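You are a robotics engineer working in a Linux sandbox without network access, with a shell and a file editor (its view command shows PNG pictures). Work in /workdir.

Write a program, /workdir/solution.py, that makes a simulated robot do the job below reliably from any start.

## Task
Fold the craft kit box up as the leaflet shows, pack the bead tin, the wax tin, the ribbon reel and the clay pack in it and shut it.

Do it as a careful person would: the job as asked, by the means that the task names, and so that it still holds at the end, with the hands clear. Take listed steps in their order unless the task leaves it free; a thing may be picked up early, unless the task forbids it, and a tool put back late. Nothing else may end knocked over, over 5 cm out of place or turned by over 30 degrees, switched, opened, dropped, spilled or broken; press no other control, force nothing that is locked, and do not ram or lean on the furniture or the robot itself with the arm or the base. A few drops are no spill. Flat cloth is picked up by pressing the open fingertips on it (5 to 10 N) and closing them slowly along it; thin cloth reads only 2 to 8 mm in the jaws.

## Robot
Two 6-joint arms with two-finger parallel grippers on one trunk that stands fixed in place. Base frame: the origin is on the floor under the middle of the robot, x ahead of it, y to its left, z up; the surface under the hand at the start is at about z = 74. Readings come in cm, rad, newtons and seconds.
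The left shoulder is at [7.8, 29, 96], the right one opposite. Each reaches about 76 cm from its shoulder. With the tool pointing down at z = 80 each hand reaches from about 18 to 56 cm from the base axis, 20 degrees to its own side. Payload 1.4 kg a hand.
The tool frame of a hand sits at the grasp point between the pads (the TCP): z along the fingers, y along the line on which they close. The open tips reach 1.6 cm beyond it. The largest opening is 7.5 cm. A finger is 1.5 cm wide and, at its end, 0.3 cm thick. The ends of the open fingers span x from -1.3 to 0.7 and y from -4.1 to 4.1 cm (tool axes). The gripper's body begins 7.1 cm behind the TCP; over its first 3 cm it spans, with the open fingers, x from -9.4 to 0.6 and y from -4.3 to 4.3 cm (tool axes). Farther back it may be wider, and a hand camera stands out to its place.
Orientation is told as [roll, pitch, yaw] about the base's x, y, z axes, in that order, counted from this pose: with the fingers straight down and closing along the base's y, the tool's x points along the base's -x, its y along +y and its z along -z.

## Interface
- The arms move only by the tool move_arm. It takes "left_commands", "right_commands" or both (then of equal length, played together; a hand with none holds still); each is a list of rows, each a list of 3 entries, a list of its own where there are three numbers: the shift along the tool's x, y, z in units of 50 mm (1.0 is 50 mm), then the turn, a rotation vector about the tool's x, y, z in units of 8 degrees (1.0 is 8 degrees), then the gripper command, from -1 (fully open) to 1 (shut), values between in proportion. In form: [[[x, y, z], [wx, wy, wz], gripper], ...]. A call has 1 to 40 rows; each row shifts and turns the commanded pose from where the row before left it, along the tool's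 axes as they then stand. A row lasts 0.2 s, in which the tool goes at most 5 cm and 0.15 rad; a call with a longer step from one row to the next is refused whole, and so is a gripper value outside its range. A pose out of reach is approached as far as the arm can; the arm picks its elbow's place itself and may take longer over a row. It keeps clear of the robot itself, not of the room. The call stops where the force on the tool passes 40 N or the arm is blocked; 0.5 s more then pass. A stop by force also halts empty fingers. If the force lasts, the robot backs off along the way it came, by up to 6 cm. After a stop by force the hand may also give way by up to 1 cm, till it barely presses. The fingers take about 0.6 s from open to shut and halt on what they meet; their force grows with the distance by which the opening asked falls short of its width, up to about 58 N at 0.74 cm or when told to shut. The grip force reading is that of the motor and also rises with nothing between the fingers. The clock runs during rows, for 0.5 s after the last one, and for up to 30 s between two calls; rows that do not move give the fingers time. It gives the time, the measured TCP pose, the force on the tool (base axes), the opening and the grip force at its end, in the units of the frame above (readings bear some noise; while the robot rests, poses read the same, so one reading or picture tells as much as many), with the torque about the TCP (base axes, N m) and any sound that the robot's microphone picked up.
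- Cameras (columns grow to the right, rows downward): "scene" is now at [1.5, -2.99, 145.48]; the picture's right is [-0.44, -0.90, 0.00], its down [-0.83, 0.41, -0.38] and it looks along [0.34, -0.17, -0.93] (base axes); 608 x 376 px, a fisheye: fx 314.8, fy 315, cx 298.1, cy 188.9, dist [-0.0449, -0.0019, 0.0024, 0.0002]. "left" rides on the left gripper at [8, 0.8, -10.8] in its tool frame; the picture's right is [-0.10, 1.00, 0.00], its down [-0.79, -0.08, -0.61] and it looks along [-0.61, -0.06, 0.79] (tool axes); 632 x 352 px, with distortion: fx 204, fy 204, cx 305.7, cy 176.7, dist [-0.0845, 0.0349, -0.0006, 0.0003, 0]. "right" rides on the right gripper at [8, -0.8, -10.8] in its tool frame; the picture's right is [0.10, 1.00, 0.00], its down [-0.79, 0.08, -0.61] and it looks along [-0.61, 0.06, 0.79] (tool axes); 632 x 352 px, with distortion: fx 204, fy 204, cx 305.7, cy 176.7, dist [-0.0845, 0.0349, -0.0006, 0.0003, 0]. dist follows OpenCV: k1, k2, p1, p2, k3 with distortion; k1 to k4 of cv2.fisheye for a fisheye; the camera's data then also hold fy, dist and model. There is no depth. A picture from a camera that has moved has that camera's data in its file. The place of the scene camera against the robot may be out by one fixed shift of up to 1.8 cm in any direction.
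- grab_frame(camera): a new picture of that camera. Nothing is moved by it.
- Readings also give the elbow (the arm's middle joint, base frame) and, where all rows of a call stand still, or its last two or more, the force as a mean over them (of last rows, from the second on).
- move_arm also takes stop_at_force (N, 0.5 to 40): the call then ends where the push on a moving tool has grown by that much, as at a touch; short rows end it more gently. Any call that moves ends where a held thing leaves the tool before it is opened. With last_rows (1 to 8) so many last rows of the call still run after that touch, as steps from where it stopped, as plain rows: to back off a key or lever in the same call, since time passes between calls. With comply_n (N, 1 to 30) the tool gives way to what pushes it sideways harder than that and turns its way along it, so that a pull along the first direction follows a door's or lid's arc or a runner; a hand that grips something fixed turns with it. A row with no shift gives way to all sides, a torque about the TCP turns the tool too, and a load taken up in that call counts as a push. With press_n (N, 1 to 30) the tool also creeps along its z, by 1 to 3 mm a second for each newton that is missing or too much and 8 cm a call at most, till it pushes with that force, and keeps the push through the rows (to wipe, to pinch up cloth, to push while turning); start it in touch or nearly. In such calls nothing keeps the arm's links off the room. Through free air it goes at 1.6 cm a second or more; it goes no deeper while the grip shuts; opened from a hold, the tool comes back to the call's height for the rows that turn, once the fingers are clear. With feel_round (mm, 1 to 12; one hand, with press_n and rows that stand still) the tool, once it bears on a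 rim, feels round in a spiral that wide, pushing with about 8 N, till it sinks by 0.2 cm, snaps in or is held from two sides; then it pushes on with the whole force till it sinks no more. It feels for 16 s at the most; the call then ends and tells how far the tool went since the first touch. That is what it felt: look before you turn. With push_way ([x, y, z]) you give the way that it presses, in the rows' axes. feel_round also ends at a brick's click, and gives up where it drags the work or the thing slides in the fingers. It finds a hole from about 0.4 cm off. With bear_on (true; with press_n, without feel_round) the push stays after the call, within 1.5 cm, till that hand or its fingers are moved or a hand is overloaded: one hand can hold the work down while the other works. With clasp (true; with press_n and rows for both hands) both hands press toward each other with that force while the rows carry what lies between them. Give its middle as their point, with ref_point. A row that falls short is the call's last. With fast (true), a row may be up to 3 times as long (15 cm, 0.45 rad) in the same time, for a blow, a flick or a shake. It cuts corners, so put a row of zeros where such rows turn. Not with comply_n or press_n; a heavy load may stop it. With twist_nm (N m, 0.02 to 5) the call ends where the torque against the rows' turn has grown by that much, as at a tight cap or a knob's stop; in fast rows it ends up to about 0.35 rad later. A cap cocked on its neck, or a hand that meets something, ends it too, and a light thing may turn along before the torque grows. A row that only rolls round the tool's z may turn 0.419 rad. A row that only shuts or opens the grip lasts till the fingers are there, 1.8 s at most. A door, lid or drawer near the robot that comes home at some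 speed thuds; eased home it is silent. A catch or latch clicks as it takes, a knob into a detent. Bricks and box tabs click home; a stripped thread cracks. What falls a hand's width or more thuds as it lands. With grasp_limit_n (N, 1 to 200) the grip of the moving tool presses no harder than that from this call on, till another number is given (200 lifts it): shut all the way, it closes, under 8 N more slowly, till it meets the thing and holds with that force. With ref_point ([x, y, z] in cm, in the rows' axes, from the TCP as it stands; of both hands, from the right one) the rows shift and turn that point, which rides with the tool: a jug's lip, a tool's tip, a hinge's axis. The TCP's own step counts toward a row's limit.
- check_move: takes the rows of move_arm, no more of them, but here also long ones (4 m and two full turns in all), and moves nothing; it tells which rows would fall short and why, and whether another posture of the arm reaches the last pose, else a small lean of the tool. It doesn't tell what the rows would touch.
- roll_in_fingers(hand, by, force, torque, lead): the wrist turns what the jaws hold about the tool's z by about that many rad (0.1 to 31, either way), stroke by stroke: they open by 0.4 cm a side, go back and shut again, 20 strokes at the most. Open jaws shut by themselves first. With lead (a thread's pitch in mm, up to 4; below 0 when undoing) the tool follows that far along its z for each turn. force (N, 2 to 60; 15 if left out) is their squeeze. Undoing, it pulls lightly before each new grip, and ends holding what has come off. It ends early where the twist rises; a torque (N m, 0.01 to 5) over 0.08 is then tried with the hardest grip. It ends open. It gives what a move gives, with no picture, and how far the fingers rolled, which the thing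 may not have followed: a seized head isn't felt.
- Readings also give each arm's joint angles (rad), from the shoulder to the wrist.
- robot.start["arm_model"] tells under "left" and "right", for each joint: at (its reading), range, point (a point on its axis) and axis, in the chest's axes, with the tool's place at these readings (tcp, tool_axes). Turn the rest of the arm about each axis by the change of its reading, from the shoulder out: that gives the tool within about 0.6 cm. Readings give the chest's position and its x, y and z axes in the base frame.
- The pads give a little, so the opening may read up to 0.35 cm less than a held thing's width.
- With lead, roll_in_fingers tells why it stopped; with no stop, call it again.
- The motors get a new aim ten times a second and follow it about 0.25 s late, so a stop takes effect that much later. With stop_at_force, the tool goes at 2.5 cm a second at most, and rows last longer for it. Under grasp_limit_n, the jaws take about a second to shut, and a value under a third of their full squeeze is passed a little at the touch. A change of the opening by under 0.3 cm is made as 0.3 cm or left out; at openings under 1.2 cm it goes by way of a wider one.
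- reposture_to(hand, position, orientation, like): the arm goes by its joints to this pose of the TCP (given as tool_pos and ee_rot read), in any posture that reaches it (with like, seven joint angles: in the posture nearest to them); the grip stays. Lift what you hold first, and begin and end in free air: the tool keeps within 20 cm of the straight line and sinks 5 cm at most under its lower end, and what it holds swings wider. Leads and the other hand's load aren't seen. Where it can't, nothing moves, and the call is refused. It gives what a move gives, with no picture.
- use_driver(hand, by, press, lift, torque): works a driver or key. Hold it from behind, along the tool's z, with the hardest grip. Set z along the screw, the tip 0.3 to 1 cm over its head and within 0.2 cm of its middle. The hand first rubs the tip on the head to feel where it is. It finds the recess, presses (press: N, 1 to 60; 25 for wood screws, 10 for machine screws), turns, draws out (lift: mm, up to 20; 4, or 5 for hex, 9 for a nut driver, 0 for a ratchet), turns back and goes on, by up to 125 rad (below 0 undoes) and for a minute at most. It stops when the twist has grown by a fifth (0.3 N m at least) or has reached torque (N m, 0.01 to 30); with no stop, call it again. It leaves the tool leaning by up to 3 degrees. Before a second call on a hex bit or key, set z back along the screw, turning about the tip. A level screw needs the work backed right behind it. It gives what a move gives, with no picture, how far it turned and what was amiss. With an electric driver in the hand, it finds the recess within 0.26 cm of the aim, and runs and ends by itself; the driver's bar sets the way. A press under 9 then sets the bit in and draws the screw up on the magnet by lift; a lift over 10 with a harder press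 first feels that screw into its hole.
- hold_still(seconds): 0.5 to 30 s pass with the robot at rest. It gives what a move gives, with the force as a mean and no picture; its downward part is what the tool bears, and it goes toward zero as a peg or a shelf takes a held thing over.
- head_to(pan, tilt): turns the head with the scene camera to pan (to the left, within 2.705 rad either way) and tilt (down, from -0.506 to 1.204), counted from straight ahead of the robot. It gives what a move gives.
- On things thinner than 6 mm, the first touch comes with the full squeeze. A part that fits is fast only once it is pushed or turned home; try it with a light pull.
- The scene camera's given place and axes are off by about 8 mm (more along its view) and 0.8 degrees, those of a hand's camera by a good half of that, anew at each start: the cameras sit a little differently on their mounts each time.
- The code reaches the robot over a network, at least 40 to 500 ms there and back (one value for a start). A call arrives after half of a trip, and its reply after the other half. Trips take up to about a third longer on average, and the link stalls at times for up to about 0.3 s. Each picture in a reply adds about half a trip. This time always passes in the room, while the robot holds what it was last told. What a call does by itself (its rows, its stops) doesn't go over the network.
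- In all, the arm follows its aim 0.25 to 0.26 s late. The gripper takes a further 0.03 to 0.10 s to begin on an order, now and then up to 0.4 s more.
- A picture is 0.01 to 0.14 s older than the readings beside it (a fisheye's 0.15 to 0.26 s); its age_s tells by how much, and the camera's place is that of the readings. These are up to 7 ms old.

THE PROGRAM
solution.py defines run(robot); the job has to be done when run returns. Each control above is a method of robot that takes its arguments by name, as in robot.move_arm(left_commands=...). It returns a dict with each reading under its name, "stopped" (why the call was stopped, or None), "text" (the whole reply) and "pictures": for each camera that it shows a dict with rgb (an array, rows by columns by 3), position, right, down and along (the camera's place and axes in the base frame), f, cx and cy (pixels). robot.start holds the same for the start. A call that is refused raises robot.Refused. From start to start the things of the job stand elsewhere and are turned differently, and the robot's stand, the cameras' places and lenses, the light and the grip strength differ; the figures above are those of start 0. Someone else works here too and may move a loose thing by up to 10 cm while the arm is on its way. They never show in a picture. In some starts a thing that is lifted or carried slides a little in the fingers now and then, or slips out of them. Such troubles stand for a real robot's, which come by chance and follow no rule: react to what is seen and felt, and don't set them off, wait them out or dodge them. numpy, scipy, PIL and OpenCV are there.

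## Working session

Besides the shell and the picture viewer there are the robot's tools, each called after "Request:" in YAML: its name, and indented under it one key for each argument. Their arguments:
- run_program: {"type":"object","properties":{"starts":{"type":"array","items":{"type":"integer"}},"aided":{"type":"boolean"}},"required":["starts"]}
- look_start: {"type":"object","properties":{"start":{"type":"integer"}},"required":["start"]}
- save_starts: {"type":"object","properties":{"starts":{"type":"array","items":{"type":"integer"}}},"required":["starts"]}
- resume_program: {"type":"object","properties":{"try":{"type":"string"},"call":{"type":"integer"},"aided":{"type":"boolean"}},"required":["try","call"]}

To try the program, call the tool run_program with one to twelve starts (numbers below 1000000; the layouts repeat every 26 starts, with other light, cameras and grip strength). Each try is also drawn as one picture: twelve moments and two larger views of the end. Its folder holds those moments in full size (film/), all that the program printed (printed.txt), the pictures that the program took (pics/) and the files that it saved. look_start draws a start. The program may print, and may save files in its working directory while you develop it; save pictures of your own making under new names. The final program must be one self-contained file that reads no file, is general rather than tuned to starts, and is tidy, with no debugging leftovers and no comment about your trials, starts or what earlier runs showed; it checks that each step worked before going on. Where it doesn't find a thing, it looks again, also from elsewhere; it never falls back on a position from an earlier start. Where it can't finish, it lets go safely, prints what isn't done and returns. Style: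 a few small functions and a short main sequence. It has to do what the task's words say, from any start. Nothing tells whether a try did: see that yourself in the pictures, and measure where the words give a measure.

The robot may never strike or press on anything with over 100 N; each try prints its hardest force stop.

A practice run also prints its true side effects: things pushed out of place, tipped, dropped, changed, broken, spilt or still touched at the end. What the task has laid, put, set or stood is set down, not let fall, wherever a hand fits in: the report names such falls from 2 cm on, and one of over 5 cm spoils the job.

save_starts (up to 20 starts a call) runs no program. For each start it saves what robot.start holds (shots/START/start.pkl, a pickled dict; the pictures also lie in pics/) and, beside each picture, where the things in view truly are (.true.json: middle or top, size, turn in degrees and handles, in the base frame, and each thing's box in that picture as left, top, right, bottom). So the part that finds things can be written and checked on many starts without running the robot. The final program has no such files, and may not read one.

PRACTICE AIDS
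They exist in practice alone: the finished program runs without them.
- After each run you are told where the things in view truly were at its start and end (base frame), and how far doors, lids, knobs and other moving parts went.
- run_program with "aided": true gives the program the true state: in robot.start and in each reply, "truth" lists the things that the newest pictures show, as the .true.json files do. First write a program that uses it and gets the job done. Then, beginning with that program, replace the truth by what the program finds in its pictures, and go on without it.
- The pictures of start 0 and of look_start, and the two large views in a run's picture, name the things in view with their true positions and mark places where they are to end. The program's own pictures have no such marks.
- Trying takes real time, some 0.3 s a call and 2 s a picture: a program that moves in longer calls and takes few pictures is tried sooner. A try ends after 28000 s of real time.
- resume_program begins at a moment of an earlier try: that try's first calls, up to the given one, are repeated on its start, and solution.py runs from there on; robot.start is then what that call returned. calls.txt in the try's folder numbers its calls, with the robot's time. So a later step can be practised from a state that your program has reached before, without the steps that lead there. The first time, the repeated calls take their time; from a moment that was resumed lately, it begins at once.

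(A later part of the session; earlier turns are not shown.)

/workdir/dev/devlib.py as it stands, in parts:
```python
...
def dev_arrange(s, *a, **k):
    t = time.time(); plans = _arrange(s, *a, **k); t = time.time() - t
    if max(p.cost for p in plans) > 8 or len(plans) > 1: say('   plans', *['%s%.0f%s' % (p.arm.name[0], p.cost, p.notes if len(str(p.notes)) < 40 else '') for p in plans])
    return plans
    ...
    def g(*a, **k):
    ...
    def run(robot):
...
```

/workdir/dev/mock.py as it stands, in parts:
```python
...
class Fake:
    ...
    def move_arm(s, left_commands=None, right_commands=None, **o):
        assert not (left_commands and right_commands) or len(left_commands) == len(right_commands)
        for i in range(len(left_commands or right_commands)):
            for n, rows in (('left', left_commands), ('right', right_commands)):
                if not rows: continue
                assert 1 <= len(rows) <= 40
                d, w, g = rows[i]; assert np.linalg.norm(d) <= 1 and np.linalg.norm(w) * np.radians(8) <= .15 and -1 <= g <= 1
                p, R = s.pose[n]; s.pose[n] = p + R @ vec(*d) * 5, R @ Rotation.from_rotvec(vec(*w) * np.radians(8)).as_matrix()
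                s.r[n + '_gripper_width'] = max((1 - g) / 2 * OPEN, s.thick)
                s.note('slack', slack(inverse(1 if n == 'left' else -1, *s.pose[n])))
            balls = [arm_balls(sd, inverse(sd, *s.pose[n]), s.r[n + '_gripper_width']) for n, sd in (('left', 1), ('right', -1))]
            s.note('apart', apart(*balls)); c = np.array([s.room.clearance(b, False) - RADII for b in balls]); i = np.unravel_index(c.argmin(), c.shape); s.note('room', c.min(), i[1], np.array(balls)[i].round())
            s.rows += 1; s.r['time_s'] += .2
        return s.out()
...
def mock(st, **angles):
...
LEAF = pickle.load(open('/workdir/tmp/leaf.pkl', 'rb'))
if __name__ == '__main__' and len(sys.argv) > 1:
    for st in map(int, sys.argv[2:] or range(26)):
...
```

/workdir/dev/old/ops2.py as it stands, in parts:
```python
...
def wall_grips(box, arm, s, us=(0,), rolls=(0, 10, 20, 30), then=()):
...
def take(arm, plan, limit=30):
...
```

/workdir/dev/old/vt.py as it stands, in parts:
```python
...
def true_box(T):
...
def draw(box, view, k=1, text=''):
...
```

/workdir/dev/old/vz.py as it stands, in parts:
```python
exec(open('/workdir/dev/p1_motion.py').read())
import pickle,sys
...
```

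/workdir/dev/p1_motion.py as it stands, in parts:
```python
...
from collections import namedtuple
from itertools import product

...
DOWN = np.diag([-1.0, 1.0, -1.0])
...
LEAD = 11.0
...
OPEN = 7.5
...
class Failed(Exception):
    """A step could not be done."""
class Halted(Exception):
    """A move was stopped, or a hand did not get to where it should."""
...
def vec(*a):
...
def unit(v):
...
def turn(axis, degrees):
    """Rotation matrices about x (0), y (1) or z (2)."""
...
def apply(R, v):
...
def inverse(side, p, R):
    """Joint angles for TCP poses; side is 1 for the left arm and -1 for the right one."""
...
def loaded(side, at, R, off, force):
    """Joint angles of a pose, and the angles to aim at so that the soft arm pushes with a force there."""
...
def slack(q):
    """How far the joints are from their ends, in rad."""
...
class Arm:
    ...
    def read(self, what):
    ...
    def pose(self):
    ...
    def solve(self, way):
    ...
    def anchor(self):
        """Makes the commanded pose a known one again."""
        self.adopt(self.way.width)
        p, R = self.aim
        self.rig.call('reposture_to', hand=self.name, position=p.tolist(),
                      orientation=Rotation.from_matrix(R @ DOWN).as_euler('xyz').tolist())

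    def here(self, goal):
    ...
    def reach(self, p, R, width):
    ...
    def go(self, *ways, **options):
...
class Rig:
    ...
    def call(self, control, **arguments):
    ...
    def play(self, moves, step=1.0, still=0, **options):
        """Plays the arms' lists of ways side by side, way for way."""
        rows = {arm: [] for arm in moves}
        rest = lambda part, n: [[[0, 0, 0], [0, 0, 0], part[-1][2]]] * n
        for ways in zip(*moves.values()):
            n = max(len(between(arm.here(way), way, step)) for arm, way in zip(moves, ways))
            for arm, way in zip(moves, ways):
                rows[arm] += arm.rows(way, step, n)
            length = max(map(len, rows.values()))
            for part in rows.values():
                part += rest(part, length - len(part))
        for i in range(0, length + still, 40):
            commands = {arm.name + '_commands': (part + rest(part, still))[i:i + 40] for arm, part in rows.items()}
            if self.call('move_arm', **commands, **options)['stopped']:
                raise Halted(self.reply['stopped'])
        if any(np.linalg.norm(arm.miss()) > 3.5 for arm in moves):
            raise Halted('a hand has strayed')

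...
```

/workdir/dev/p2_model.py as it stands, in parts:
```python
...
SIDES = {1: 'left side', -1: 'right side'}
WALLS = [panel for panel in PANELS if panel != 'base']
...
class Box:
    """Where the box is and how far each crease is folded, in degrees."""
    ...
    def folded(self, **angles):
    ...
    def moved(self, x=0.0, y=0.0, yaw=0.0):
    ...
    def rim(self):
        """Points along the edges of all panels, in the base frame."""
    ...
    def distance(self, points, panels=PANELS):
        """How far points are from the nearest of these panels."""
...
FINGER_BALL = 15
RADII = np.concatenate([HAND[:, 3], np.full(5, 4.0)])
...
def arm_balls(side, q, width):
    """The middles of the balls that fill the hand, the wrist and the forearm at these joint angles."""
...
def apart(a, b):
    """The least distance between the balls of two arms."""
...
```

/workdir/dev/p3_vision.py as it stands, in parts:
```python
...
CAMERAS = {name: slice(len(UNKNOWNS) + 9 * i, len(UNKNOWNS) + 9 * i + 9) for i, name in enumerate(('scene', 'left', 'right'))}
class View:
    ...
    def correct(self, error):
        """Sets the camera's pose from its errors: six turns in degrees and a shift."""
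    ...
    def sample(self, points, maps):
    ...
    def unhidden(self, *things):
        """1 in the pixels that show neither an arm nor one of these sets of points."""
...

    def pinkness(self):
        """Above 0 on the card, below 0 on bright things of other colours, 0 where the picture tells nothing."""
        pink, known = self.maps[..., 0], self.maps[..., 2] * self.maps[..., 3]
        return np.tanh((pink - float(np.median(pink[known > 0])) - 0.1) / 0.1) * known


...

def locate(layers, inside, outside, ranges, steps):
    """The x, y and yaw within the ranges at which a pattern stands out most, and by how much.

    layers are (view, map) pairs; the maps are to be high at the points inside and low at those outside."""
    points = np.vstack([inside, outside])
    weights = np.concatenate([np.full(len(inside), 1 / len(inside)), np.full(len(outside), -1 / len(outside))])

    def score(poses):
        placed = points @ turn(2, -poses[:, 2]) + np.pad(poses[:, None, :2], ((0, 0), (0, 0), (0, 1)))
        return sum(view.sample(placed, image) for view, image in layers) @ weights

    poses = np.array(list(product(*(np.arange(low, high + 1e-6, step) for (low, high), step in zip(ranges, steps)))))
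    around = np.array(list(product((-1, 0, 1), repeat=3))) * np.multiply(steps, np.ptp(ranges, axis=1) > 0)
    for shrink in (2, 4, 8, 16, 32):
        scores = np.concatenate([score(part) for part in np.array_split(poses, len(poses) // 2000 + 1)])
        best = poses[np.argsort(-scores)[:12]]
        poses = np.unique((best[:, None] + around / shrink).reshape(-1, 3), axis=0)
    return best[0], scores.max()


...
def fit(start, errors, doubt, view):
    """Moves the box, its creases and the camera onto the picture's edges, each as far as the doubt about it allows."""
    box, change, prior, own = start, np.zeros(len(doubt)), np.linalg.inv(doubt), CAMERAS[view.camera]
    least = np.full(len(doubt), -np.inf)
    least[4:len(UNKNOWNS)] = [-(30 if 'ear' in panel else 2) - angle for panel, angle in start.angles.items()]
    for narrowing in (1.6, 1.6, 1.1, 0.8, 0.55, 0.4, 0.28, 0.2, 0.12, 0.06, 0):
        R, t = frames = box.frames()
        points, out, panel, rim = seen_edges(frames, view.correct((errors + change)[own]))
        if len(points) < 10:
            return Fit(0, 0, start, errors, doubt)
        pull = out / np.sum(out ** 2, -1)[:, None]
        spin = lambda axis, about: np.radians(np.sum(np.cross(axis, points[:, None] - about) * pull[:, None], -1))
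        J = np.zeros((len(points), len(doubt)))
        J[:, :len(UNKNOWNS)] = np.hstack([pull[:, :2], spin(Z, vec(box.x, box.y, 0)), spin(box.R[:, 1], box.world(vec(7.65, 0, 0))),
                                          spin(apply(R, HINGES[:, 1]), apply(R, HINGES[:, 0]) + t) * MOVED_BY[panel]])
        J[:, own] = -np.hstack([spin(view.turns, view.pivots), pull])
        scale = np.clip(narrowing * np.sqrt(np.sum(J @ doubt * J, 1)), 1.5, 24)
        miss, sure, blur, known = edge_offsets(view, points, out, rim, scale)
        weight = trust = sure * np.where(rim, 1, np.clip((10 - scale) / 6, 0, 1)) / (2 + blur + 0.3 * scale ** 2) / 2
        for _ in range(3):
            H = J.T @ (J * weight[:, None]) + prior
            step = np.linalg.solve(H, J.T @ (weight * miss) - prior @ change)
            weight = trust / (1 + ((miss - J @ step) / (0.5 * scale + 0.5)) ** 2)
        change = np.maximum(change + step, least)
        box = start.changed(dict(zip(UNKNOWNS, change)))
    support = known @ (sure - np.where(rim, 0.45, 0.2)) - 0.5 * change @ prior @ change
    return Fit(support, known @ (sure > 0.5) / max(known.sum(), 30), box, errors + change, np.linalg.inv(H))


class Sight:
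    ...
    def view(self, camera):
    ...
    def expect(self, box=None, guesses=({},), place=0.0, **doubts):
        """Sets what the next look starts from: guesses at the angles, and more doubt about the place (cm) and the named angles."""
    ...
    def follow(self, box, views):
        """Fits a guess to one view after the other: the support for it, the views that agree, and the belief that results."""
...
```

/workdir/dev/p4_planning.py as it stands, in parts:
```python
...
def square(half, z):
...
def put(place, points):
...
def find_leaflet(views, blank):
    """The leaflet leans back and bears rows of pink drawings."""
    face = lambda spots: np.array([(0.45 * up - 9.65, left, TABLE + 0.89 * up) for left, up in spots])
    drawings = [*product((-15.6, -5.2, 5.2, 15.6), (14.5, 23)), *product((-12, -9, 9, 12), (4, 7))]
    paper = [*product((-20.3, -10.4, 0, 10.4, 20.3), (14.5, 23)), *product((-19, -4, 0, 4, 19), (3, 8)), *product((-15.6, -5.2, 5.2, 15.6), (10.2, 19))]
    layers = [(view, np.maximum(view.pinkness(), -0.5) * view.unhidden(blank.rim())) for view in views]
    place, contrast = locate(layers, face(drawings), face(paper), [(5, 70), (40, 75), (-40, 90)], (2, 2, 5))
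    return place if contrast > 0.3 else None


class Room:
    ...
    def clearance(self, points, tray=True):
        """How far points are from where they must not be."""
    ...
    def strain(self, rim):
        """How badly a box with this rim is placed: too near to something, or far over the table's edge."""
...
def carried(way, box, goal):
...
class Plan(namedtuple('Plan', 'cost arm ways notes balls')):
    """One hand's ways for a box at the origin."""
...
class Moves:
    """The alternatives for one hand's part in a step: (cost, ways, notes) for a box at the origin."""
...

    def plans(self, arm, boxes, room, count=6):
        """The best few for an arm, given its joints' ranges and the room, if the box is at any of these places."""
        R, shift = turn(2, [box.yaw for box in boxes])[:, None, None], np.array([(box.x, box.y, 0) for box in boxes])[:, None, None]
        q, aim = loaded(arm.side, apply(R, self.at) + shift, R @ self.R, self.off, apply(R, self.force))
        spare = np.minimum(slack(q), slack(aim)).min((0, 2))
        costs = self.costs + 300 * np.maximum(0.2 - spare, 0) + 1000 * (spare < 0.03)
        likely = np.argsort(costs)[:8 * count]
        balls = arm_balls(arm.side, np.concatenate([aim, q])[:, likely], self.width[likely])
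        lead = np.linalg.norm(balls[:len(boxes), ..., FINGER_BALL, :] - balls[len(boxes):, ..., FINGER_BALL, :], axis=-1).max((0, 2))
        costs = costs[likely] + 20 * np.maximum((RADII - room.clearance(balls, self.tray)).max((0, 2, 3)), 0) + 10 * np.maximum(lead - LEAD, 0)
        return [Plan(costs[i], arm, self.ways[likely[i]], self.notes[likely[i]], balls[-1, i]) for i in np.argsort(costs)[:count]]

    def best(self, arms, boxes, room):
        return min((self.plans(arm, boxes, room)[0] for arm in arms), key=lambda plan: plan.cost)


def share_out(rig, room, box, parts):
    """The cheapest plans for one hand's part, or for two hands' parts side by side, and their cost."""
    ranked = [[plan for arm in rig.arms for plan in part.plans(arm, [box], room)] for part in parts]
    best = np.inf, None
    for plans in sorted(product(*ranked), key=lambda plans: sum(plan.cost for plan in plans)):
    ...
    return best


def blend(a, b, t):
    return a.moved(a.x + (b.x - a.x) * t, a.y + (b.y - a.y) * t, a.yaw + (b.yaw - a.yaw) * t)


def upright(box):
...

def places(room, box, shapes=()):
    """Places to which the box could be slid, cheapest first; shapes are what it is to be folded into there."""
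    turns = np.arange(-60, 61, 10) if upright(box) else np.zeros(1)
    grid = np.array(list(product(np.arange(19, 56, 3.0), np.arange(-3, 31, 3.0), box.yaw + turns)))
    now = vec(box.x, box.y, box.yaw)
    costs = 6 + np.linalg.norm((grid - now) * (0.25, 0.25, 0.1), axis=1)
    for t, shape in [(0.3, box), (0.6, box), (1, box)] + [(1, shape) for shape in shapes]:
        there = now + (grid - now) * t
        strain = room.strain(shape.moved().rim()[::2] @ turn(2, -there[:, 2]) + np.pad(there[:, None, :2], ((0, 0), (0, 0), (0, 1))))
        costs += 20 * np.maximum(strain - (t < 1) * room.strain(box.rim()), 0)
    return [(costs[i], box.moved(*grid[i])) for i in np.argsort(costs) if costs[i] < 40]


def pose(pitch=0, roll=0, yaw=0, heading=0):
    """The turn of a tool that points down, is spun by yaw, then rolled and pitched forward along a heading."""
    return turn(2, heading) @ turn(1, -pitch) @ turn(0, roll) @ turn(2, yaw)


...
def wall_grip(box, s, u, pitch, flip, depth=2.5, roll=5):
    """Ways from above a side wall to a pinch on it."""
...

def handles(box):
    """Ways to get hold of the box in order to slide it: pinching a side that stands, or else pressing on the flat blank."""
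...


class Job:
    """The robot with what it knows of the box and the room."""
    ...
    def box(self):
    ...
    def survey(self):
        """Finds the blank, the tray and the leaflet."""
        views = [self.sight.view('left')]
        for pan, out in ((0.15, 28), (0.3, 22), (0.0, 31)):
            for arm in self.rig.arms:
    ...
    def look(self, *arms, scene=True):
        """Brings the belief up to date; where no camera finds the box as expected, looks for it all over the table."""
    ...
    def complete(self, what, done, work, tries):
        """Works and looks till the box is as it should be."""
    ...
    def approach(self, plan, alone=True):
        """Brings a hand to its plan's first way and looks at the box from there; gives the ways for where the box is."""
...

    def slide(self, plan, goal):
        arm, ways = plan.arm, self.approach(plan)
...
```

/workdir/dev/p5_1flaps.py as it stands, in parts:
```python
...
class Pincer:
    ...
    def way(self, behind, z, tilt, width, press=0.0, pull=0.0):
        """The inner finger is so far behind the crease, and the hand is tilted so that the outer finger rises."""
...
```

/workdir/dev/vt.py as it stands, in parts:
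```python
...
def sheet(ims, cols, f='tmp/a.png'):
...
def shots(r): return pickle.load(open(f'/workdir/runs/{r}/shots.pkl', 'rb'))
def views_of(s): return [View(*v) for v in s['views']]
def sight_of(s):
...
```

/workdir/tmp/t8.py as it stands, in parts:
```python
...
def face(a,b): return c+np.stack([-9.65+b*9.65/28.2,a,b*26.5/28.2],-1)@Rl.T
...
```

```bash
cd /workdir; for s in 4 10 12 14; do echo "# $s"; grep -A3 'rows 4 .*want 0,0,-24' runs/051_start$s/moves.txt | awk '/rows 4 /{printf "\n%s at %s miss %s F %s %s",$1,$7,$9,$17,$18; n=0; next} /rows/{n++; if(n<3) printf " | z%s miss %s F %s %s %s", substr($7,length($7)-3),$9,$17,$18,$19}'; echo; done
```

```text
# 4

12 at 36.8,26.3,74.1 miss -1.6,0.1,-0.2 F -0,-2,31 w6.5/4.9 | z74.4 miss -1.3,-0.5,0.1 F 0,3,27 w5.3/4.7 g7 | z73.9 miss -1.3,-0.8,-0.4 F 0,-0,28 w0.0/0.0 g41
23 at 37.0,26.2,74.1 miss -1.6,0.0,-0.2 F 0,1,31 w6.0/4.9 | z74.1 miss -1.3,0.0,-0.2 F -1,4,25 w4.2/4.0 g9 | z75.1 miss -1.2,1.3,0.8 F 1,3,30 w4.0/0.0 g11
34 at 37.0,25.0,74.1 miss -1.6,-0.2,-0.2 F -0,0,34 w5.1/4.9 | z74.1 miss -1.2,-1.1,-0.2 F -1,1,28 w2.9/3.0 g0 | z74.5 miss -1.1,0.0,0.2 F -1,1,25 w0.3/0.0 g14
63 at 39.5,12.6,74.2 miss -0.7,0.0,-0.1 F 1,0,28 w6.5/4.9 | z73.8 miss -0.6,0.3,-0.5 F -0,-8,20 w5.1/4.8 g6 | z74.9 miss -0.4,-1.5,0.6 F -1,-9,24 w4.5/0.0 g10
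74 at 37.2,14.3,74.1 miss -1.1,0.3,-0.2 F -1,1,31 w6.6/4.9 | z73.6 miss -1.2,-0.1,-0.7 F 1,-7,23 w4.4/4.3 g8 | z74.7 miss -1.2,-1.5,0.4 F -1,-7,22 w4.2/0.0 g11
85 at 37.2,16.5,74.1 miss -1.3,0.5,-0.2 F -0,0,30 w6.8/4.9 | z73.5 miss -1.3,1.2,-0.8 F 1,-2,27 w2.7/2.9 g0 | z74.0 miss -1.1,0.2,-0.3 F 0,-2,24 w0.8/0.0 g12
# 10

12 at 36.6,14.6,74.2 miss -0.8,0.1,-0.1 F -0,-1,29 w6.3/4.9 | z73.6 miss -0.8,0.8,-0.7 F -3,-4,22 w4.7/4.6 g7 | z74.7 miss -1.8,-0.6,0.4 F -2,-5,28 w4.4/0.0 g15
23 at 36.9,14.7,74.3 miss -0.6,0.1,-0.0 F 0,-1,29 w6.1/4.9 | z73.7 miss -0.8,0.4,-0.6 F -3,-4,23 w4.4/4.2 g8 | z74.8 miss -1.6,-0.7,0.5 F -3,-4,28 w4.2/0.0 g14
34 at 37.7,15.8,74.3 miss -0.3,0.5,0.0 F 0,1,29 w5.0/4.9 | z73.7 miss -0.0,1.5,-0.6 F -2,-1,25 w3.1/3.0 g0 | z74.1 miss -0.4,0.8,-0.2 F -0,-3,24 w0.7/0.0 g12
63 at 44.3,26.5,74.2 miss -0.4,0.2,-0.1 F -1,-2,28 w6.4/4.9 | z73.8 miss -0.4,-0.0,-0.5 F 2,4,26 w4.9/4.7 g8 | z74.9 miss 0.8,1.4,0.6 F 4,6,25 w4.4/0.0 g15
74 at 44.1,25.8,74.0 miss -0.4,0.1,-0.3 F 0,-0,28 w6.1/4.9 | z74.1 miss 0.0,0.1,-0.2 F 1,-0,4 w4.3/4.2 g1 | z76.0 miss 0.0,0.1,0.1 F -1,0,0 w4.3/4.3 g2
85 at 43.1,24.7,74.0 miss -0.7,-0.1,-0.3 F -1,-0,28 w5.1/4.9 | z73.5 miss -1.1,-0.8,-0.8 F 2,0,29 w3.0/3.1 g0 | z73.9 miss -0.4,-0.1,-0.4 F 1,2,26 w0.6/0.0 g12
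# 12

12 at 37.3,3.5,74.1 miss -0.6,-0.1,-0.2 F -0,1,27 w6.2/4.9 | z74.4 miss -0.1,-0.3,0.1 F -1,1,4 w4.6/4.6 g0 | z76.4 miss -0.0,-0.1,0.1 F 0,1,1 w4.6/4.6 g0
23 at 39.3,4.1,74.1 miss -0.6,-0.1,-0.2 F -2,0,27 w6.1/4.9 | z73.8 miss -0.6,0.0,-0.5 F 1,-8,20 w4.2/4.1 g8 | z74.8 miss -0.4,-1.2,0.5 F -1,-8,22 w4.2/0.0 g15
34 at 37.5,4.7,74.2 miss -0.4,0.2,-0.1 F 2,1,28 w5.0/4.9 | z73.8 miss -0.6,1.3,-0.5 F 0,-3,24 w4.0/4.0 g0 | z73.9 miss -0.5,0.5,-0.4 F 0,-3,25 w0.2/0.0 g29
77 at 40.6,13.3,73.8 miss -1.2,0.6,-0.5 F -1,0,28 w6.4/4.9 | z73.6 miss -1.2,-0.1,-0.7 F 0,5,23 w4.8/4.7 g0 | z73.4 miss -1.3,-0.4,-0.9 F 2,1,23 w0.0/0.0 g40
88 at 40.7,13.5,73.9 miss -1.2,0.5,-0.4 F 0,-0,28 w6.2/4.9 | z73.7 miss -1.0,0.3,-0.6 F 1,5,24 w4.5/4.3 g6 | z74.7 miss -0.6,1.6,0.4 F 1,5,28 w4.3/0.0 g15
99 at 40.6,13.0,74.0 miss -1.2,0.2,-0.3 F 0,-1,29 w5.1/4.9 | z74.0 miss -1.2,-1.0,-0.3 F -0,3,25 w4.0/4.0 g0 | z74.1 miss -1.0,-0.4,-0.2 F 2,4,22 w0.6/0.0 g10
# 14

33 at 34.2,26.8,73.9 miss -1.0,0.6,-0.4 F 1,1,24 w5.0/4.9 | z73.7 miss 1.2,-0.3,-0.6 F -4,3,24 w3.9/4.0 g0 | z73.6 miss 1.4,-0.6,-0.7 F -2,1,21 w0.0/0.0 g45
58 at 34.0,26.4,73.6 miss -1.3,0.0,-0.7 F -1,-2,26 w4.9/4.9 | z74.0 miss 0.7,-0.8,-0.3 F -6,1,25 w4.5/4.0 g13 | z75.0 miss -0.5,-0.3,0.7 F -3,-2,28 w4.5/0.0 g13
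69 at 34.1,26.3,73.6 miss -1.2,-0.1,-0.7 F -2,-1,28 w5.0/4.9 | z74.0 miss 0.6,-0.8,-0.3 F -6,-1,25 w4.4/3.8 g10 | z75.0 miss -0.5,-0.3,0.7 F -4,-2,28 w4.4/0.0 g10
80 at 33.9,26.5,73.6 miss -1.2,0.1,-0.7 F -0,-1,25 w5.0/4.9 | z73.9 miss 1.0,-0.8,-0.4 F -6,0,24 w4.1/4.0 g15 | z74.9 miss -0.2,-0.3,0.6 F -4,-3,28 w4.1/0.0 g14
91 at 34.6,26.2,73.6 miss -1.1,0.0,-0.7 F -0,-1,27 w5.0/4.9 | z74.0 miss 0.2,-0.4,-0.3 F -5,0,24 w3.6/3.2 g13 | z74.8 miss -0.6,-0.0,0.5 F -4,0,24 w3.6/0.0 g12
102 at 34.7,26.2,73.5 miss -1.3,0.2,-0.8 F -1,-1,27 w5.0/4.9 | z73.6 miss 1.1,-0.9,-0.7 F -5,0,25 w2.3/2.4 g0 | z73.8 miss 1.0,-0.8,-0.5 F -3,-1,22 w0.3/0.0 g19
145 at 38.9,13.9,74.0 miss -0.2,-0.0,-0.3 F -0,2,28 w6.6/4.9 | z73.5 miss -0.2,0.5,-0.8 F 2,-8,19 w4.9/4.8 g3 | z73.5 miss -0.1,0.4,-0.8 F 0,-5,23 w0.8/0.0 g0
156 at 38.3,15.1,73.9 miss -0.5,-0.0,-0.4 F -0,0,27 w6.2/4.9 | z73.4 miss -0.4,0.4,-0.9 F 1,-7,20 w4.4/4.2 g0 | z74.4 miss -0.0,-0.9,0.1 F 1,-7,23 w4.2/0.0 g16
167 at 38.3,16.2,74.0 miss -0.5,0.0,-0.3 F 0,1,27 w5.8/4.9 | z73.4 miss -0.6,0.8,-0.9 F 1,-5,23 w4.1/4.3 g0 | z73.6 miss -0.5,0.3,-0.7 F 2,-6,22 w0.3/0.0 g20
```

```bash
cd /workdir; cat > tmp/q.py <<'E'
exec(open('/workdir/dev/vt.py').read())
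ims=[]
for r,i,k in (('051_start10',14,'left side'),('051_start10',16,'left side')):
    s=shots(r)[i]; g=sight_of(s); V=views_of(s); b=true_box(s['T'])
    print(r,i,round(b.angles[k]))
    for vs in [[v] for v in V]:
      for q in g.guesses:
        su,seen,(bx,_,_)=g.follow(g.box.folded(**q),vs); print('%s>%d:%d/%d'%(list(q.values()),bx.angles[k],su,seen),end=' ')
      print()
    v=V[-1].correct(s['errors'][CAMERAS['scene']])
    ims+=[draw(Box(*s['box']).folded(**{k:b.angles[k]}),v,3)[200:800,500:1300]]
sheet(ims,2)
E
python3 tmp/q.py
```

```text
051_start10 14 32
[0]>17:134/1 [15]>22:150/1 [30]>31:151/1 [45]>40:150/1 [60]>47:152/1 [75]>53:139/1 [90]>58:134/1 []>22:150/1 
051_start10 16 69
[0]>-1:24/1 [15]>17:23/1 [30]>30:32/0 [45]>45:37/0 [60]>81:42/1 [75]>74:45/1 [90]>88:48/1 
[0]>3:125/1 [15]>9:126/1 [30]>27:142/1 [45]>54:130/1 [60]>61:131/1 [75]>66:131/1 [90]>70:127/1 
```

View /workdir/tmp/a.png

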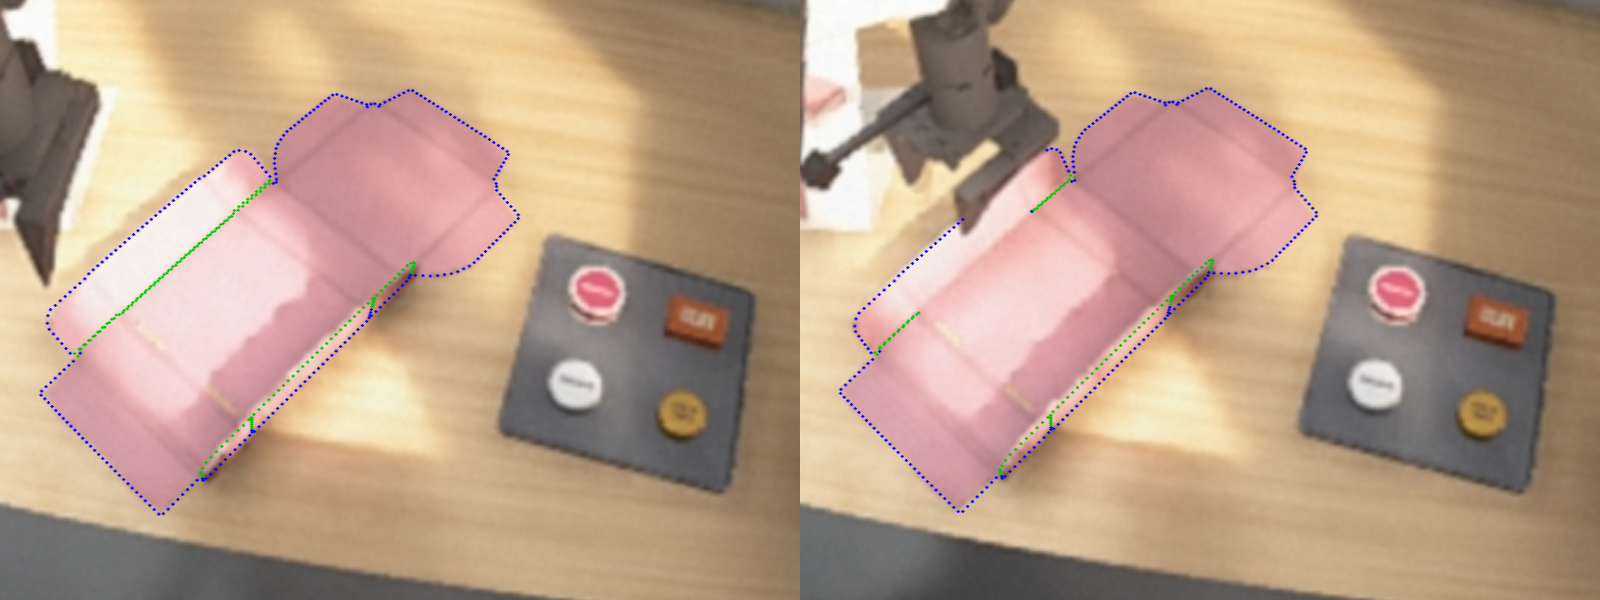

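```bash
cd /workdir; python3 - <<'E'
s=open('dev/p1_motion.py').read()
s=s.replace("from itertools import product","from contextlib import suppress\nfrom functools import lru_cache\nfrom itertools import product")
s=s.replace("""        self.rig.call('reposture_to', hand=self.name, position=p.tolist(),
                      orientation=Rotation.from_matrix(R @ DOWN).as_euler('xyz').tolist())
""","""        with suppress(self.rig.robot.Refused):
            self.rig.call('reposture_to', hand=self.name, position=p.tolist(),
                          orientation=Rotation.from_matrix(R @ DOWN).as_euler('xyz').tolist())
""")
s=s.replace("""            if self.call('move_arm', **commands, **options)['stopped']:
                raise Halted(self.reply['stopped'])
""","""            reply = self.call('move_arm', **commands, **options)
            if reply['stopped'] or 'out of reach' in reply['text']:
                raise Halted(reply['stopped'] or 'a pose is out of reach')
""")
open('dev/p1_motion.py','w').write(s)

s=open('dev/p3_vision.py').read()
s=s.replace("np.where(rim, 0.45, 0.2)","np.where(rim, 0.45, 0.3)")
s=s.replace('''    def pinkness(self):
        """Above 0 on the card, below 0 on bright things of other colours, 0 where the picture tells nothing."""
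        pink, known = self.maps[..., 0], self.maps[..., 2] * self.maps[..., 3]
        return np.tanh((pink - float(np.median(pink[known > 0])) - 0.1) / 0.1) * known''','''    def pinkness(self, white=0.0):
        """Above 0 on the card, below 0 on bright things of other colours, 0 where the picture tells nothing."""
        pink, lit, tinted = (self.maps[..., i] for i in (0, 2, 3))
        return np.tanh((pink - float(np.median(pink[lit * tinted > 0])) - 0.1) / 0.1) * lit * tinted + white * (1 - tinted)''')
s=s.replace("def locate(layers, inside, outside, ranges, steps):","def locate(layers, inside, outside, ranges, steps, allowed=lambda poses: True):")
s=s.replace("return sum(view.sample(placed, image) for view, image in layers) @ weights","return sum(view.sample(placed, image) for view, image in layers) @ weights * allowed(poses)")
open('dev/p3_vision.py','w').write(s)

s=open('dev/p4_planning.py').read()
s=s.replace("""    layers = [(view, np.maximum(view.pinkness(), -0.5) * view.unhidden(blank.rim())) for view in views]
    place, contrast = locate(layers, face(drawings), face(paper), [(5, 70), (40, 75), (-40, 90)], (2, 2, 5))
""","""    layers = [(view, np.maximum(view.pinkness(white=-1), -0.5) * view.unhidden(blank.rim())) for view in views]
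    beside = lambda poses: (np.abs((blank.rim()[::3] - poses[:, None]) @ turn(2, poses[:, 2]))[..., :2] > (8, 19.5)).any(-1).all(-1)
    place, contrast = locate(layers, face(drawings), face(paper), [(5, 70), (40, 70), (-30, 70)], (2, 2, 5), beside)
""")
a=s.index("def share_out"); b=s.index("def blend")
s=s[:a]+'''def share_out(rig, room, box, parts, helper=None):
    """The cheapest plans for one hand's parts of a step, after that for the other hand's help if any, and their cost."""
    options = []
    for arm in rig.arms:
        ranked, other = [part.plans(arm, [box], room) for part in parts], rig.other(arm)
        idle = Plan(0, other, None, None, arm_balls(other.side, other.solve(other.home)[None], OPEN))
        for aid in helper.plans(other, [box], room) if helper else [idle]:
            crowded = lambda plan: plan._replace(cost=plan.cost + 15 * max(4 - apart(plan.balls, aid.balls[-1]), 0))
            plans = [aid] * bool(helper) + [min(map(crowded, choice), key=lambda plan: plan.cost) for choice in ranked]
            options.append((sum(plan.cost for plan in plans), plans))
    return min(options, key=lambda option: option[0])


'''+s[b:]
a=s.index("def handles("); b=s.index("class Job")
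s=s[:a]+'''def wall_grips(box, sides, spots=(-2, 2), rolls=(5,)):
    options = [(abs(pitch) / 10 + abs(roll - 5) / 5, wall_grip(box, s, u, pitch, flip, roll=roll), s)
               for s, u, flip, pitch, roll in product(sides, spots, (0, 180), range(-45, 46, 15), rolls)]
    return Moves(options, lambda balls: box.distance(balls, [panel for panel in WALLS if 'side' not in panel and box.angles[panel] > 30] + ['base']))


def handles(box):
    """Ways to get hold of the box in order to slide it: pinching a side that stands, or else pressing on the flat blank."""
    if upright(box):
        return wall_grips(box, upright(box))
    return Moves([(pitch / 10, [box.way(vec(u, 0, z), pose(pitch, heading=heading), 6, (0, 0, -push)) for z, push in ((8, 0), (1.2, 0), (0.3, 9))], None)
                  for u, heading, pitch in product((-2.5, 2.5, 18), range(-180, 180, 20), (0, 15, 30))])


'''+s[b:]
s=s.replace("""        views = [self.sight.view('left')]
""","""        self.rig.call('head_to', pan=0.8, tilt=1.0)
        views = [self.sight.view('left'), self.sight.view('scene')]
""")
a=s.index("    def slide(")
s=s[:a]+'''    def take(self, plan, push=0):
        ways = self.approach(plan)
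        plan.arm.go(*ways, step=1.5, still=2, grasp_limit_n=40)
        if ways[-1].width == 0 and plan.arm.width() > 1.5:
            raise Halted('the pinch has missed')
        if push:
            plan.arm.go(plan.arm.way._replace(force=-push * Z))

    def let_go(self, arm):
        free = arm.way._replace(force=np.zeros(3))
        opened = free._replace(width=max(free.width, 3))
        arm.go(free, opened, opened, opened, opened._replace(at=free.at - 6 * free.R[:, 2]), step=1.5)

    def slide(self, plan, goal):
        self.take(plan)
        start, held = self.box, plan.arm.way
        drag = 0.5 * np.linalg.norm(held.force) * unit(goal.origin - start.origin)
        self.sight.expect(goal, place=1.5)
        plan.arm.go(*(carried(held, start, blend(start, goal, t))._replace(force=held.force + drag) for t in np.linspace(0, 1, 7)), step=1.3)
        self.let_go(plan.arm)
        self.look()

    def arrange(self, *parts, helper=None, shapes=()):
        """Slides the box to where these parts of a step are done best, if that is worth while; gives their plans."""
        for attempt in range(4):
            box, grips, move = self.box, handles(self.box.moved()), None
            least, plans = share_out(self.rig, self.room, box, parts, helper)
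            least += 20 * max([self.room.strain(shape.moved(box.x, box.y, box.yaw).rim()) for shape in shapes], default=0)
            now, floor = least, sum(part.costs.min() for part in parts + (helper,) * bool(helper))
            for cost, goal in places(self.room, box, shapes) if least > floor + 8 + 8 * attempt and attempt < 3 else ():
                if cost + floor > least:
                    break
                cost += share_out(self.rig, self.room, goal, parts, helper)[0]
                if cost < least:
                    grip = grips.best(self.rig.arms, [box, blend(box, goal, 0.5), goal], self.room)
                    if cost + grip.cost / 2 < least:
                        least, move = cost + grip.cost / 2, (grip, goal)
            if not move:
                break
            self.slide(*move)
        if now > 200:
            raise Failed('no place was found where the hands can reach the box')
        return plans
'''
s=s.replace("""    costs = 6 + np.linalg.norm((grid - now) * (0.25, 0.25, 0.1), axis=1)
""","""    costs = np.linalg.norm((grid - now) * (0.25, 0.25, 0.1), axis=1)
    costs += 6 + 99 * (costs < 0.6)
""")
open('dev/p4_planning.py','w').write(s)
s=open('dev/devlib.py').read()
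s=s.replace("if max(p.cost for p in plans) > 8 or len(plans) > 1:","if max(p.cost for p in plans) > 15 or len(plans) > 1:")
open('dev/devlib.py','w').write(s)
E
cat > dev/p5_2ears.py <<'E'


# ---------------------------------------------------------------- the ears

# Each ear with its side (1 left) and its end of the box (1 back).
EARS = {'left front ear': (1, -1), 'left back ear': (1, 1), 'right back ear': (-1, 1), 'right front ear': (-1, -1)}


def leant(towards, degrees):
    return Rotation.from_rotvec(np.cross(Z, towards) * np.radians(degrees)).as_matrix()


@lru_cache
def ear_sweeps(s, e):
    """The shut fingers push an ear round by its foot; pushed higher up, it would tip its wall in and jam."""
    angles = np.radians([0, 25, 50, 75, 100, 125])
    outward = np.array([(e * np.sin(a), s * np.cos(a), 0) for a in angles])
    path = [vec(e * (7.32 + 4.2 * np.cos(a)), s * (8.9 - 4.2 * np.sin(a)), 1.3 + 1.2 * np.sin(min(a, 1.57))) for a in angles] + 0.6 * outward
    start, blade = path[0] + 2.8 * outward[0], np.array(list(product((-0.8, 3.6), (-1.25, 1.25), [3.6])))
    options = []
    for leans in ((0, 0), (15, 0), (30, 0), (15, 15), (30, 15), (30, 30)):
        leaning = np.array([leant(n, lean) for n, lean in zip(outward, np.interp(angles, (0.9, 1.8), leans))])
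        for spin, (pitch, heading) in product(range(0, 360, 30), [(0, 0), *product((15, 30), range(0, 360, 60))]):
            R = leaning @ pose(pitch, yaw=spin - heading, heading=heading)
            ahead = np.maximum(-np.einsum('aij,bj,ai->ab', R, blade, outward).min(1), 0)
            if (cost := ahead @ (18, 18, 12, 3, 1, 8) + 0.1 * (sum(leans) + pitch)) < 30:
                spots = [(start + 6 * Z, 0), (start, 0), *zip(path, range(6)), (path[4], 4), (path[3], 3), (path[3] + 6 * Z, 3)]
                options.append((cost, [Box(0, 0, 0).way(at, R[i], 0) for at, i in spots], (spin, pitch, heading, leans)))
    return Moves(options)


@lru_cache
def ear_presses(s, e):
    """The open jaws slide along the side wall and shut the ear against it, so that it springs back to a right angle."""
    outline = np.array([(x, 0, h) for h in np.arange(0, 5, 0.25) for x in (-1, 1 + h)])
    steps = [(-4, 3.6, 5, 8), (-4, 3.6, 5, 1.5), (0, 3.6, 5, 1.5), (2.2, 3.2, 4.4, 1.5), (3.4, 2.4, 3.2, 1.5), (4.4, 1.5, 1.9, 1.5),
             (5, 1.35, 1.5, 1.5), (3, 3, 4.4, 1.5), (-1, 3.6, 5, 1.5), (-2, 3.6, 5, 8)]
    options = []
    for flip, pitch in product((0, 180), range(-40, 41, 10)):
        edge = outline @ pose(pitch, yaw=flip).T
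        lead = (-e * edge[edge[:, 2] < 3.1, 0]).max()
        options.append((4 * lead, [Box(0, 0, 0).way(vec(e * (7.32 - along + lead), s * (8.8 - inside + width / 2), z), pose(pitch, yaw=flip), width)
                                   for along, inside, width, z in steps], (flip, pitch)))
    return Moves(options)


def push_ear(job, ear, plan, guesses):
    ways = job.approach(plan, alone=False)
    job.sight.expect(guesses=[{ear: a} for a in guesses], place=0.4, **{ear: 9, SIDES[EARS[ear][0]]: 3})
    plan.arm.go(*ways[:2], step=1.5, grasp_limit_n=200)
    plan.arm.go(*ways[2:7], still=2 * (ways[0].width > 0))
    plan.arm.go(*ways[7:])
    job.look(plan.arm)


def ear_parts(box, ear):
    s, e = EARS[ear]
    return [ear_sweeps(s, e), ear_presses(s, e)][box.angles[ear] > 45:], wall_grips(box.moved(), [-s], (-3, 0, 3), (5, 20))


def fold_ear(job, ear):
    presses = []

    def work():
        parts, grips = ear_parts(job.box, ear)
        hold, *plans = job.arrange(*parts, helper=grips)
        job.take(hold, push=12)
        if job.box.angles[ear] <= 45:
            push_ear(job, ear, plans[0], range(-10, 90, 15))
        if job.box.angles[ear] > 45:
            push_ear(job, ear, plans[-1], range(40, 110, 15))
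            presses.append(ear)
        job.let_go(hold.arm)
        job.sight.expect(place=0.4, **{SIDES[hold.notes]: 3})

    job.complete(f'the {ear} is not folded in', lambda: job.box.angles[ear] >= 88 - 4 * len(presses), work, 6)


def fold_ears(job):
    ears = list(EARS)
    while ears:
        ears.sort(key=lambda ear: -share_out(job.rig, job.room, job.box, *ear_parts(job.box, ear))[0])
        fold_ear(job, ears.pop())
E
sed -i 's/    s.sight.box = s.box.folded(\*\*{k: min(a, s.box.angles\[k.replace(._., . .)\] + 55) if k in FLAPS else a for/    s.sight.box = s.box.folded(**{k: min(a, s.box.angles[k] + 55) if k in FLAPS else min(a, 88) if k in EARS else a for/' dev/mock.py; sed -i "s/s.r\[n + '_gripper_width'\] = max/s.r['text'] = ''; s.r[n + '_gripper_width'] = max/" dev/mock.py
time python3 dev/mock.py "raise_sides(job); job.notes=[]; fold_ears(job)" 0 1 4 8 12 14 19 22
```

```text
0 (37,16,-8) l0+r21+r15 >l0(52,12,32) r3+l8+l4 >l0(52,15,2) l0+r7+r4 >l0(40,6,32) r2+l8+l4 | c95 t290 p61 cpu58/16
1 (33,11,43) >l0(37,9,53) r2+l9+l3 l0+r11+r4 >l0(49,21,43) r13+l16+l5 >l0(31,21,3) l0+r27+r15 | c103 t311 p67 cpu90/37
4 (38,19,0) >l0(46,21,-20) r3+l8+l9 >l0(52,18,0) l0+r7+r4 >l0(37,12,-10) r13+l20+l4 >l0(37,15,0) l0+r27+r11 | c103 t301 p67 cpu69/26
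8 (45,17,-37) r0+l11+l4 >l0(43,15,-27) l0+r16+r15 >l0(49,12,-27) l0+r9+r4 >l2(46,6,33) r2+l9+l4 | c95 t280 p61 cpu62/31
12 (42,11,9) >r0(43,9,-41) l0+r7+r4 >r0(49,6,-31) l2+r9+r3 >l2(52,6,29) r2+l7+l4 >l0(37,6,-21) >l0(37,3,-21) r3+l86+l6 | c112 t344 p70 cpu64/36 slack(0.0, 'slide') room(-3.16, 'work', 29, array([ 54.,  21., 102.]))
14 (34,7,69) >l0(34,12,39) r0+l6+l4 >l0(40,12,49) l0+r8+r4 >l0(49,24,49) r5+l16+l3 >l2(31,21,9) >l2(22,24,-31) l2+r21+r4 | c111 t340 p73 cpu111/53 room(-4.4, 'work', 27, array([17., 25., 88.]))
19 (48,21,-2) r3+l8+l6 >l0(52,15,-2) l0+r7+r4 >l0(49,12,28) r3+l72+l6 >l0(49,15,-22) FAILED no place was found where the hands can reach the box | c87 t258 p54 cpu28/10 room(-2.17, 'work', 2, array([55., 35., 91.]))
22 (33,11,5) >l0(34,15,-25) l0+r9+r4 >r0(46,9,-25) r0+l12+l4 l0+r8+r4 >r0(37,0,35) r0+l8+l4 | c93 t270 p61 cpu38/12
real	8m44.585s
user	8m37.407s
sys	0m1.947s
```

```bash
cd /workdir; python3 - <<'E'
s=open('dev/p4_planning.py').read()
a=s.index("    def plans(self"); b=s.index("    def best(self")
s=s[:a]+'''    def reach(self, arm, places, ways=slice(None)):
        """The joint angles and aims for each place of the box and each alternative, and the cost with the joints' ranges."""
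        R, shift = turn(2, places[:, 2])[:, None, None], places[:, None, None] * (1, 1, 0)
        at, R, off, force = apply(R, self.at[:, ways]) + shift, R @ self.R[:, ways], self.off[:, ways], apply(R, self.force[:, ways])
        q, aim = loaded(arm.side, at, R, off, force) if self.force.any() else [inverse(arm.side, at - apply(R, off), R)] * 2
        spare = np.minimum(slack(q), slack(aim)).min(2)
        return q, aim, self.costs + 300 * np.maximum(0.2 - spare, 0) + 1000 * (spare < 0.03)

    def estimate(self, arm, places):
        """Roughly the least cost at each of many places, going only by how the shoulder sees the box."""
        x, y = (places[:, :2] - (6, 30 * arm.side)).T
        seen, index = np.unique(np.round([np.hypot(x, y) / 3, (places[:, 2] - np.degrees(np.arctan2(y, x))) / 15]), axis=1, return_inverse=True)
        ahead = np.stack([6 + 3 * seen[0], np.full_like(seen[0], 30 * arm.side), 15 * seen[1]], -1)
        return np.concatenate([self.reach(arm, part, slice(1, None, 2))[2].min(1) for part in np.array_split(ahead, 8) if len(part)])[index.ravel()]

    def plans(self, arm, boxes, room, count=6):
        """The best few for an arm in this room, if the box is at any of these places."""
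        q, aim, costs = self.reach(arm, np.array([(box.x, box.y, box.yaw) for box in boxes]))
        likely = np.argsort(costs.max(0))[:10 * count]
        balls = arm_balls(arm.side, np.concatenate([aim, q])[:, likely], self.width[likely])
        lead = np.linalg.norm(balls[:len(boxes), ..., FINGER_BALL, :] - balls[len(boxes):, ..., FINGER_BALL, :], axis=-1).max((0, 2))
        costs = costs.max(0)[likely] + 20 * np.maximum((RADII - room.clearance(balls, self.tray)).max((0, 2, 3)), 0) + 10 * np.maximum(lead - LEAD, 0)
        return [Plan(costs[i], arm, self.ways[likely[i]], self.notes[likely[i]], balls[-1, i]) for i in np.argsort(costs)[:count]]

'''+s[b:]
a=s.index("def places("); b=s.index("def pose(")
s=s[:a]+'''def places(room, box, shapes=()):
    """Places to which the box could be slid, and what that costs; shapes are what it is to be folded into there."""
    turns = np.arange(-80, 81, 10) if upright(box) else np.zeros(1)
    grid = np.array(list(product(np.arange(19, 59, 3.0), np.arange(-9, 34, 3.0), box.yaw + turns)))
    now = vec(box.x, box.y, box.yaw)
    costs = np.linalg.norm((grid - now) * (0.25, 0.25, 0.08), axis=1)
    costs += 6 + 99 * (costs < 0.6)
    for t, shape in [(1, box), (0.3, box), (0.6, box)] + [(1, shape) for shape in shapes]:
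        there = now + (grid - now) * t
        strain = room.strain(shape.moved().rim()[::2] @ turn(2, -there[:, 2]) + there[:, None] * (1, 1, 0))
        costs += 20 * np.maximum(strain - (t < 1) * room.strain(box.rim()), 0)
        grid, costs = grid[costs < 60], costs[costs < 60]
    return grid, costs


'''+s[b:]
a=s.index("    def arrange(")
s=s[:a]+'''    def better_place(self, least, parts, helper, shapes):
        """A grip and a place to slide the box to, such that the slide and the step together cost less than this."""
        box, grips, move = self.box, handles(self.box.moved()), None
        grid, costs = places(self.room, box, shapes)
        hopes = costs + np.min([sum(part.estimate(arm, grid) for part in parts) + (helper.estimate(self.rig.other(arm), grid) if helper else 0)
                                for arm in self.rig.arms], 0) if len(grid) else costs
        for _ in range(50):
            if not len(grid) or hopes.min() > least - 2:
                break
            i = hopes.argmin()
            goal = box.moved(*grid[i])
            cost = costs[i] + share_out(self.rig, self.room, goal, parts, helper)[0]
            if cost < least:
                grip = grips.best(self.rig.arms, [box, blend(box, goal, 0.5), goal], self.room)
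                cost += grip.cost / 2
                if cost < least:
                    least, move = cost, (grip, goal)
            hopes += 0.5 * np.clip(cost - hopes[i], 0, 40) * np.exp(-np.sum(((grid - grid[i]) / (5, 5, 15)) ** 2, 1))
            hopes[i] = np.inf
        return move

    def arrange(self, *parts, helper=None, shapes=()):
        """Slides the box to where these parts of a step are done best, if that is worth while; gives their plans."""
        floor = sum(part.costs.min() for part in parts + (helper,) * bool(helper))
        for attempt in range(4):
            box = self.box
            cost, plans = share_out(self.rig, self.room, box, parts, helper)
            cost += 20 * max([self.room.strain(shape.moved(box.x, box.y, box.yaw).rim()) for shape in shapes], default=0)
            if attempt == 3 or cost < floor + 8 + 8 * attempt or not (move := self.better_place(cost - 8 * attempt, parts, helper, shapes)):
                break
            self.slide(*move)
        if cost > 200:
            raise Failed('no place was found where the hands can reach the box')
        return plans
'''
open('dev/p4_planning.py','w').write(s)
E
cat > tmp/q.py <<'E'
exec(open('/workdir/dev/mock.py').read().split("if __name__")[0])
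print(len(ear_sweeps(1,1).costs), np.sort(ear_sweeps(1,1).costs)[[0,10,50,100,200]], np.sort(ear_presses(1,1).costs))
import cProfile,pstats
job=mock(19,left_side=80,right_side=80)
cProfile.run('fold_ear(job,"left front ear")','tmp/prof'); print(job.notes)
pstats.Stats('tmp/prof').sort_stats('cumtime').print_stats(14)
im=np.full((2*300,4*360,3),255,np.uint8)
for n,st in enumerate((0,1,4,8,12,14,19,22)):
    j=mock(st); o=vec(180+360*(n%4),290+300*(n//4)); px=lambda P:(o+np.asarray(P)[...,[1,0]]*(-2.4,-3)*1+(50,0)).astype(np.int32)
    for p in j.box.rim(): cv2.circle(im,tuple(px(p).tolist()),1,(180,0,255),-1)
    cv2.polylines(im,[px(put(j.room.tray,square(10.5,0)))],True,(0,0,0)); cv2.polylines(im,[px(put(j.room.leaflet,square(1,0)*(9.6,21,0)))],True,(255,0,0))
    G=np.array(list(product(range(0,96,3),range(-45,90,3))),float); ins=(G@j.room.table[:,:2].T+j.room.table[:,2]).max(1)<0
    for p in G[ins]: cv2.circle(im,tuple(px(p).tolist()),0,(0,160,0),-1)
    for s in (1,-1): cv2.circle(im,tuple(px(vec(6,30*s)).tolist()),5,(0,0,255),-1)
    cv2.putText(im,str(st),tuple((o+(-170,-260)).astype(int).tolist()),0,.7,(0,0,0),2)
cv2.imwrite('tmp/a.png',im)
E
python3 tmp/q.py | cut -c1-150 | grep -v '^$'
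```

```text
237 [ 6.   7.5 13.9 19.6 44.8] [ 3.1  3.5  3.8  3.8  3.9  4.   6.   6.2  8.5  8.5 11.5 12.1 15.3 16.  22.5 28.1 29.4 29.8]
['>l2(52,15,-2)', 'r2+l11+l4']
Thu Dec 31 02:54:21 2026    tmp/prof
         421916 function calls (419910 primitive calls) in 1.449 seconds
   Ordered by: cumulative time
   List reduced from 293 to 14 due to restriction <14>
   ncalls  tottime  percall  cumtime  percall filename:lineno(function)
        1    0.000    0.000    1.451    1.451 {built-in method builtins.exec}
        1    0.000    0.000    1.450    1.450 <string>:1(<module>)
        1    0.000    0.000    1.450    1.450 /workdir/dev/p5_2ears.py:61(fold_ear)
        1    0.000    0.000    1.450    1.450 /workdir/dev/p4_planning.py:235(complete)
        1    0.000    0.000    1.450    1.450 /workdir/dev/p5_2ears.py:64(work)
        1    0.000    0.000    0.821    0.821 <string>:39(ar)
        1    0.000    0.000    0.821    0.821 /workdir/dev/p4_planning.py:332(arrange)
      139    0.001    0.000    0.531    0.004 {built-in method builtins.min}
        1    0.000    0.000    0.526    0.526 /workdir/dev/p4_planning.py:311(better_place)
        5    0.001    0.000    0.475    0.095 /workdir/dev/p4_planning.py:115(share_out)
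      941    0.162    0.000    0.391    0.000 /workdir/dev/p2_model.py:150(apart)
      720    0.002    0.000    0.347    0.000 /workdir/dev/p4_planning.py:122(<lambda>)
       17    0.000    0.000    0.310    0.018 /workdir/dev/p1_motion.py:190(go)
       17    0.001    0.000    0.310    0.018 /workdir/dev/p1_motion.py:209(play)
```

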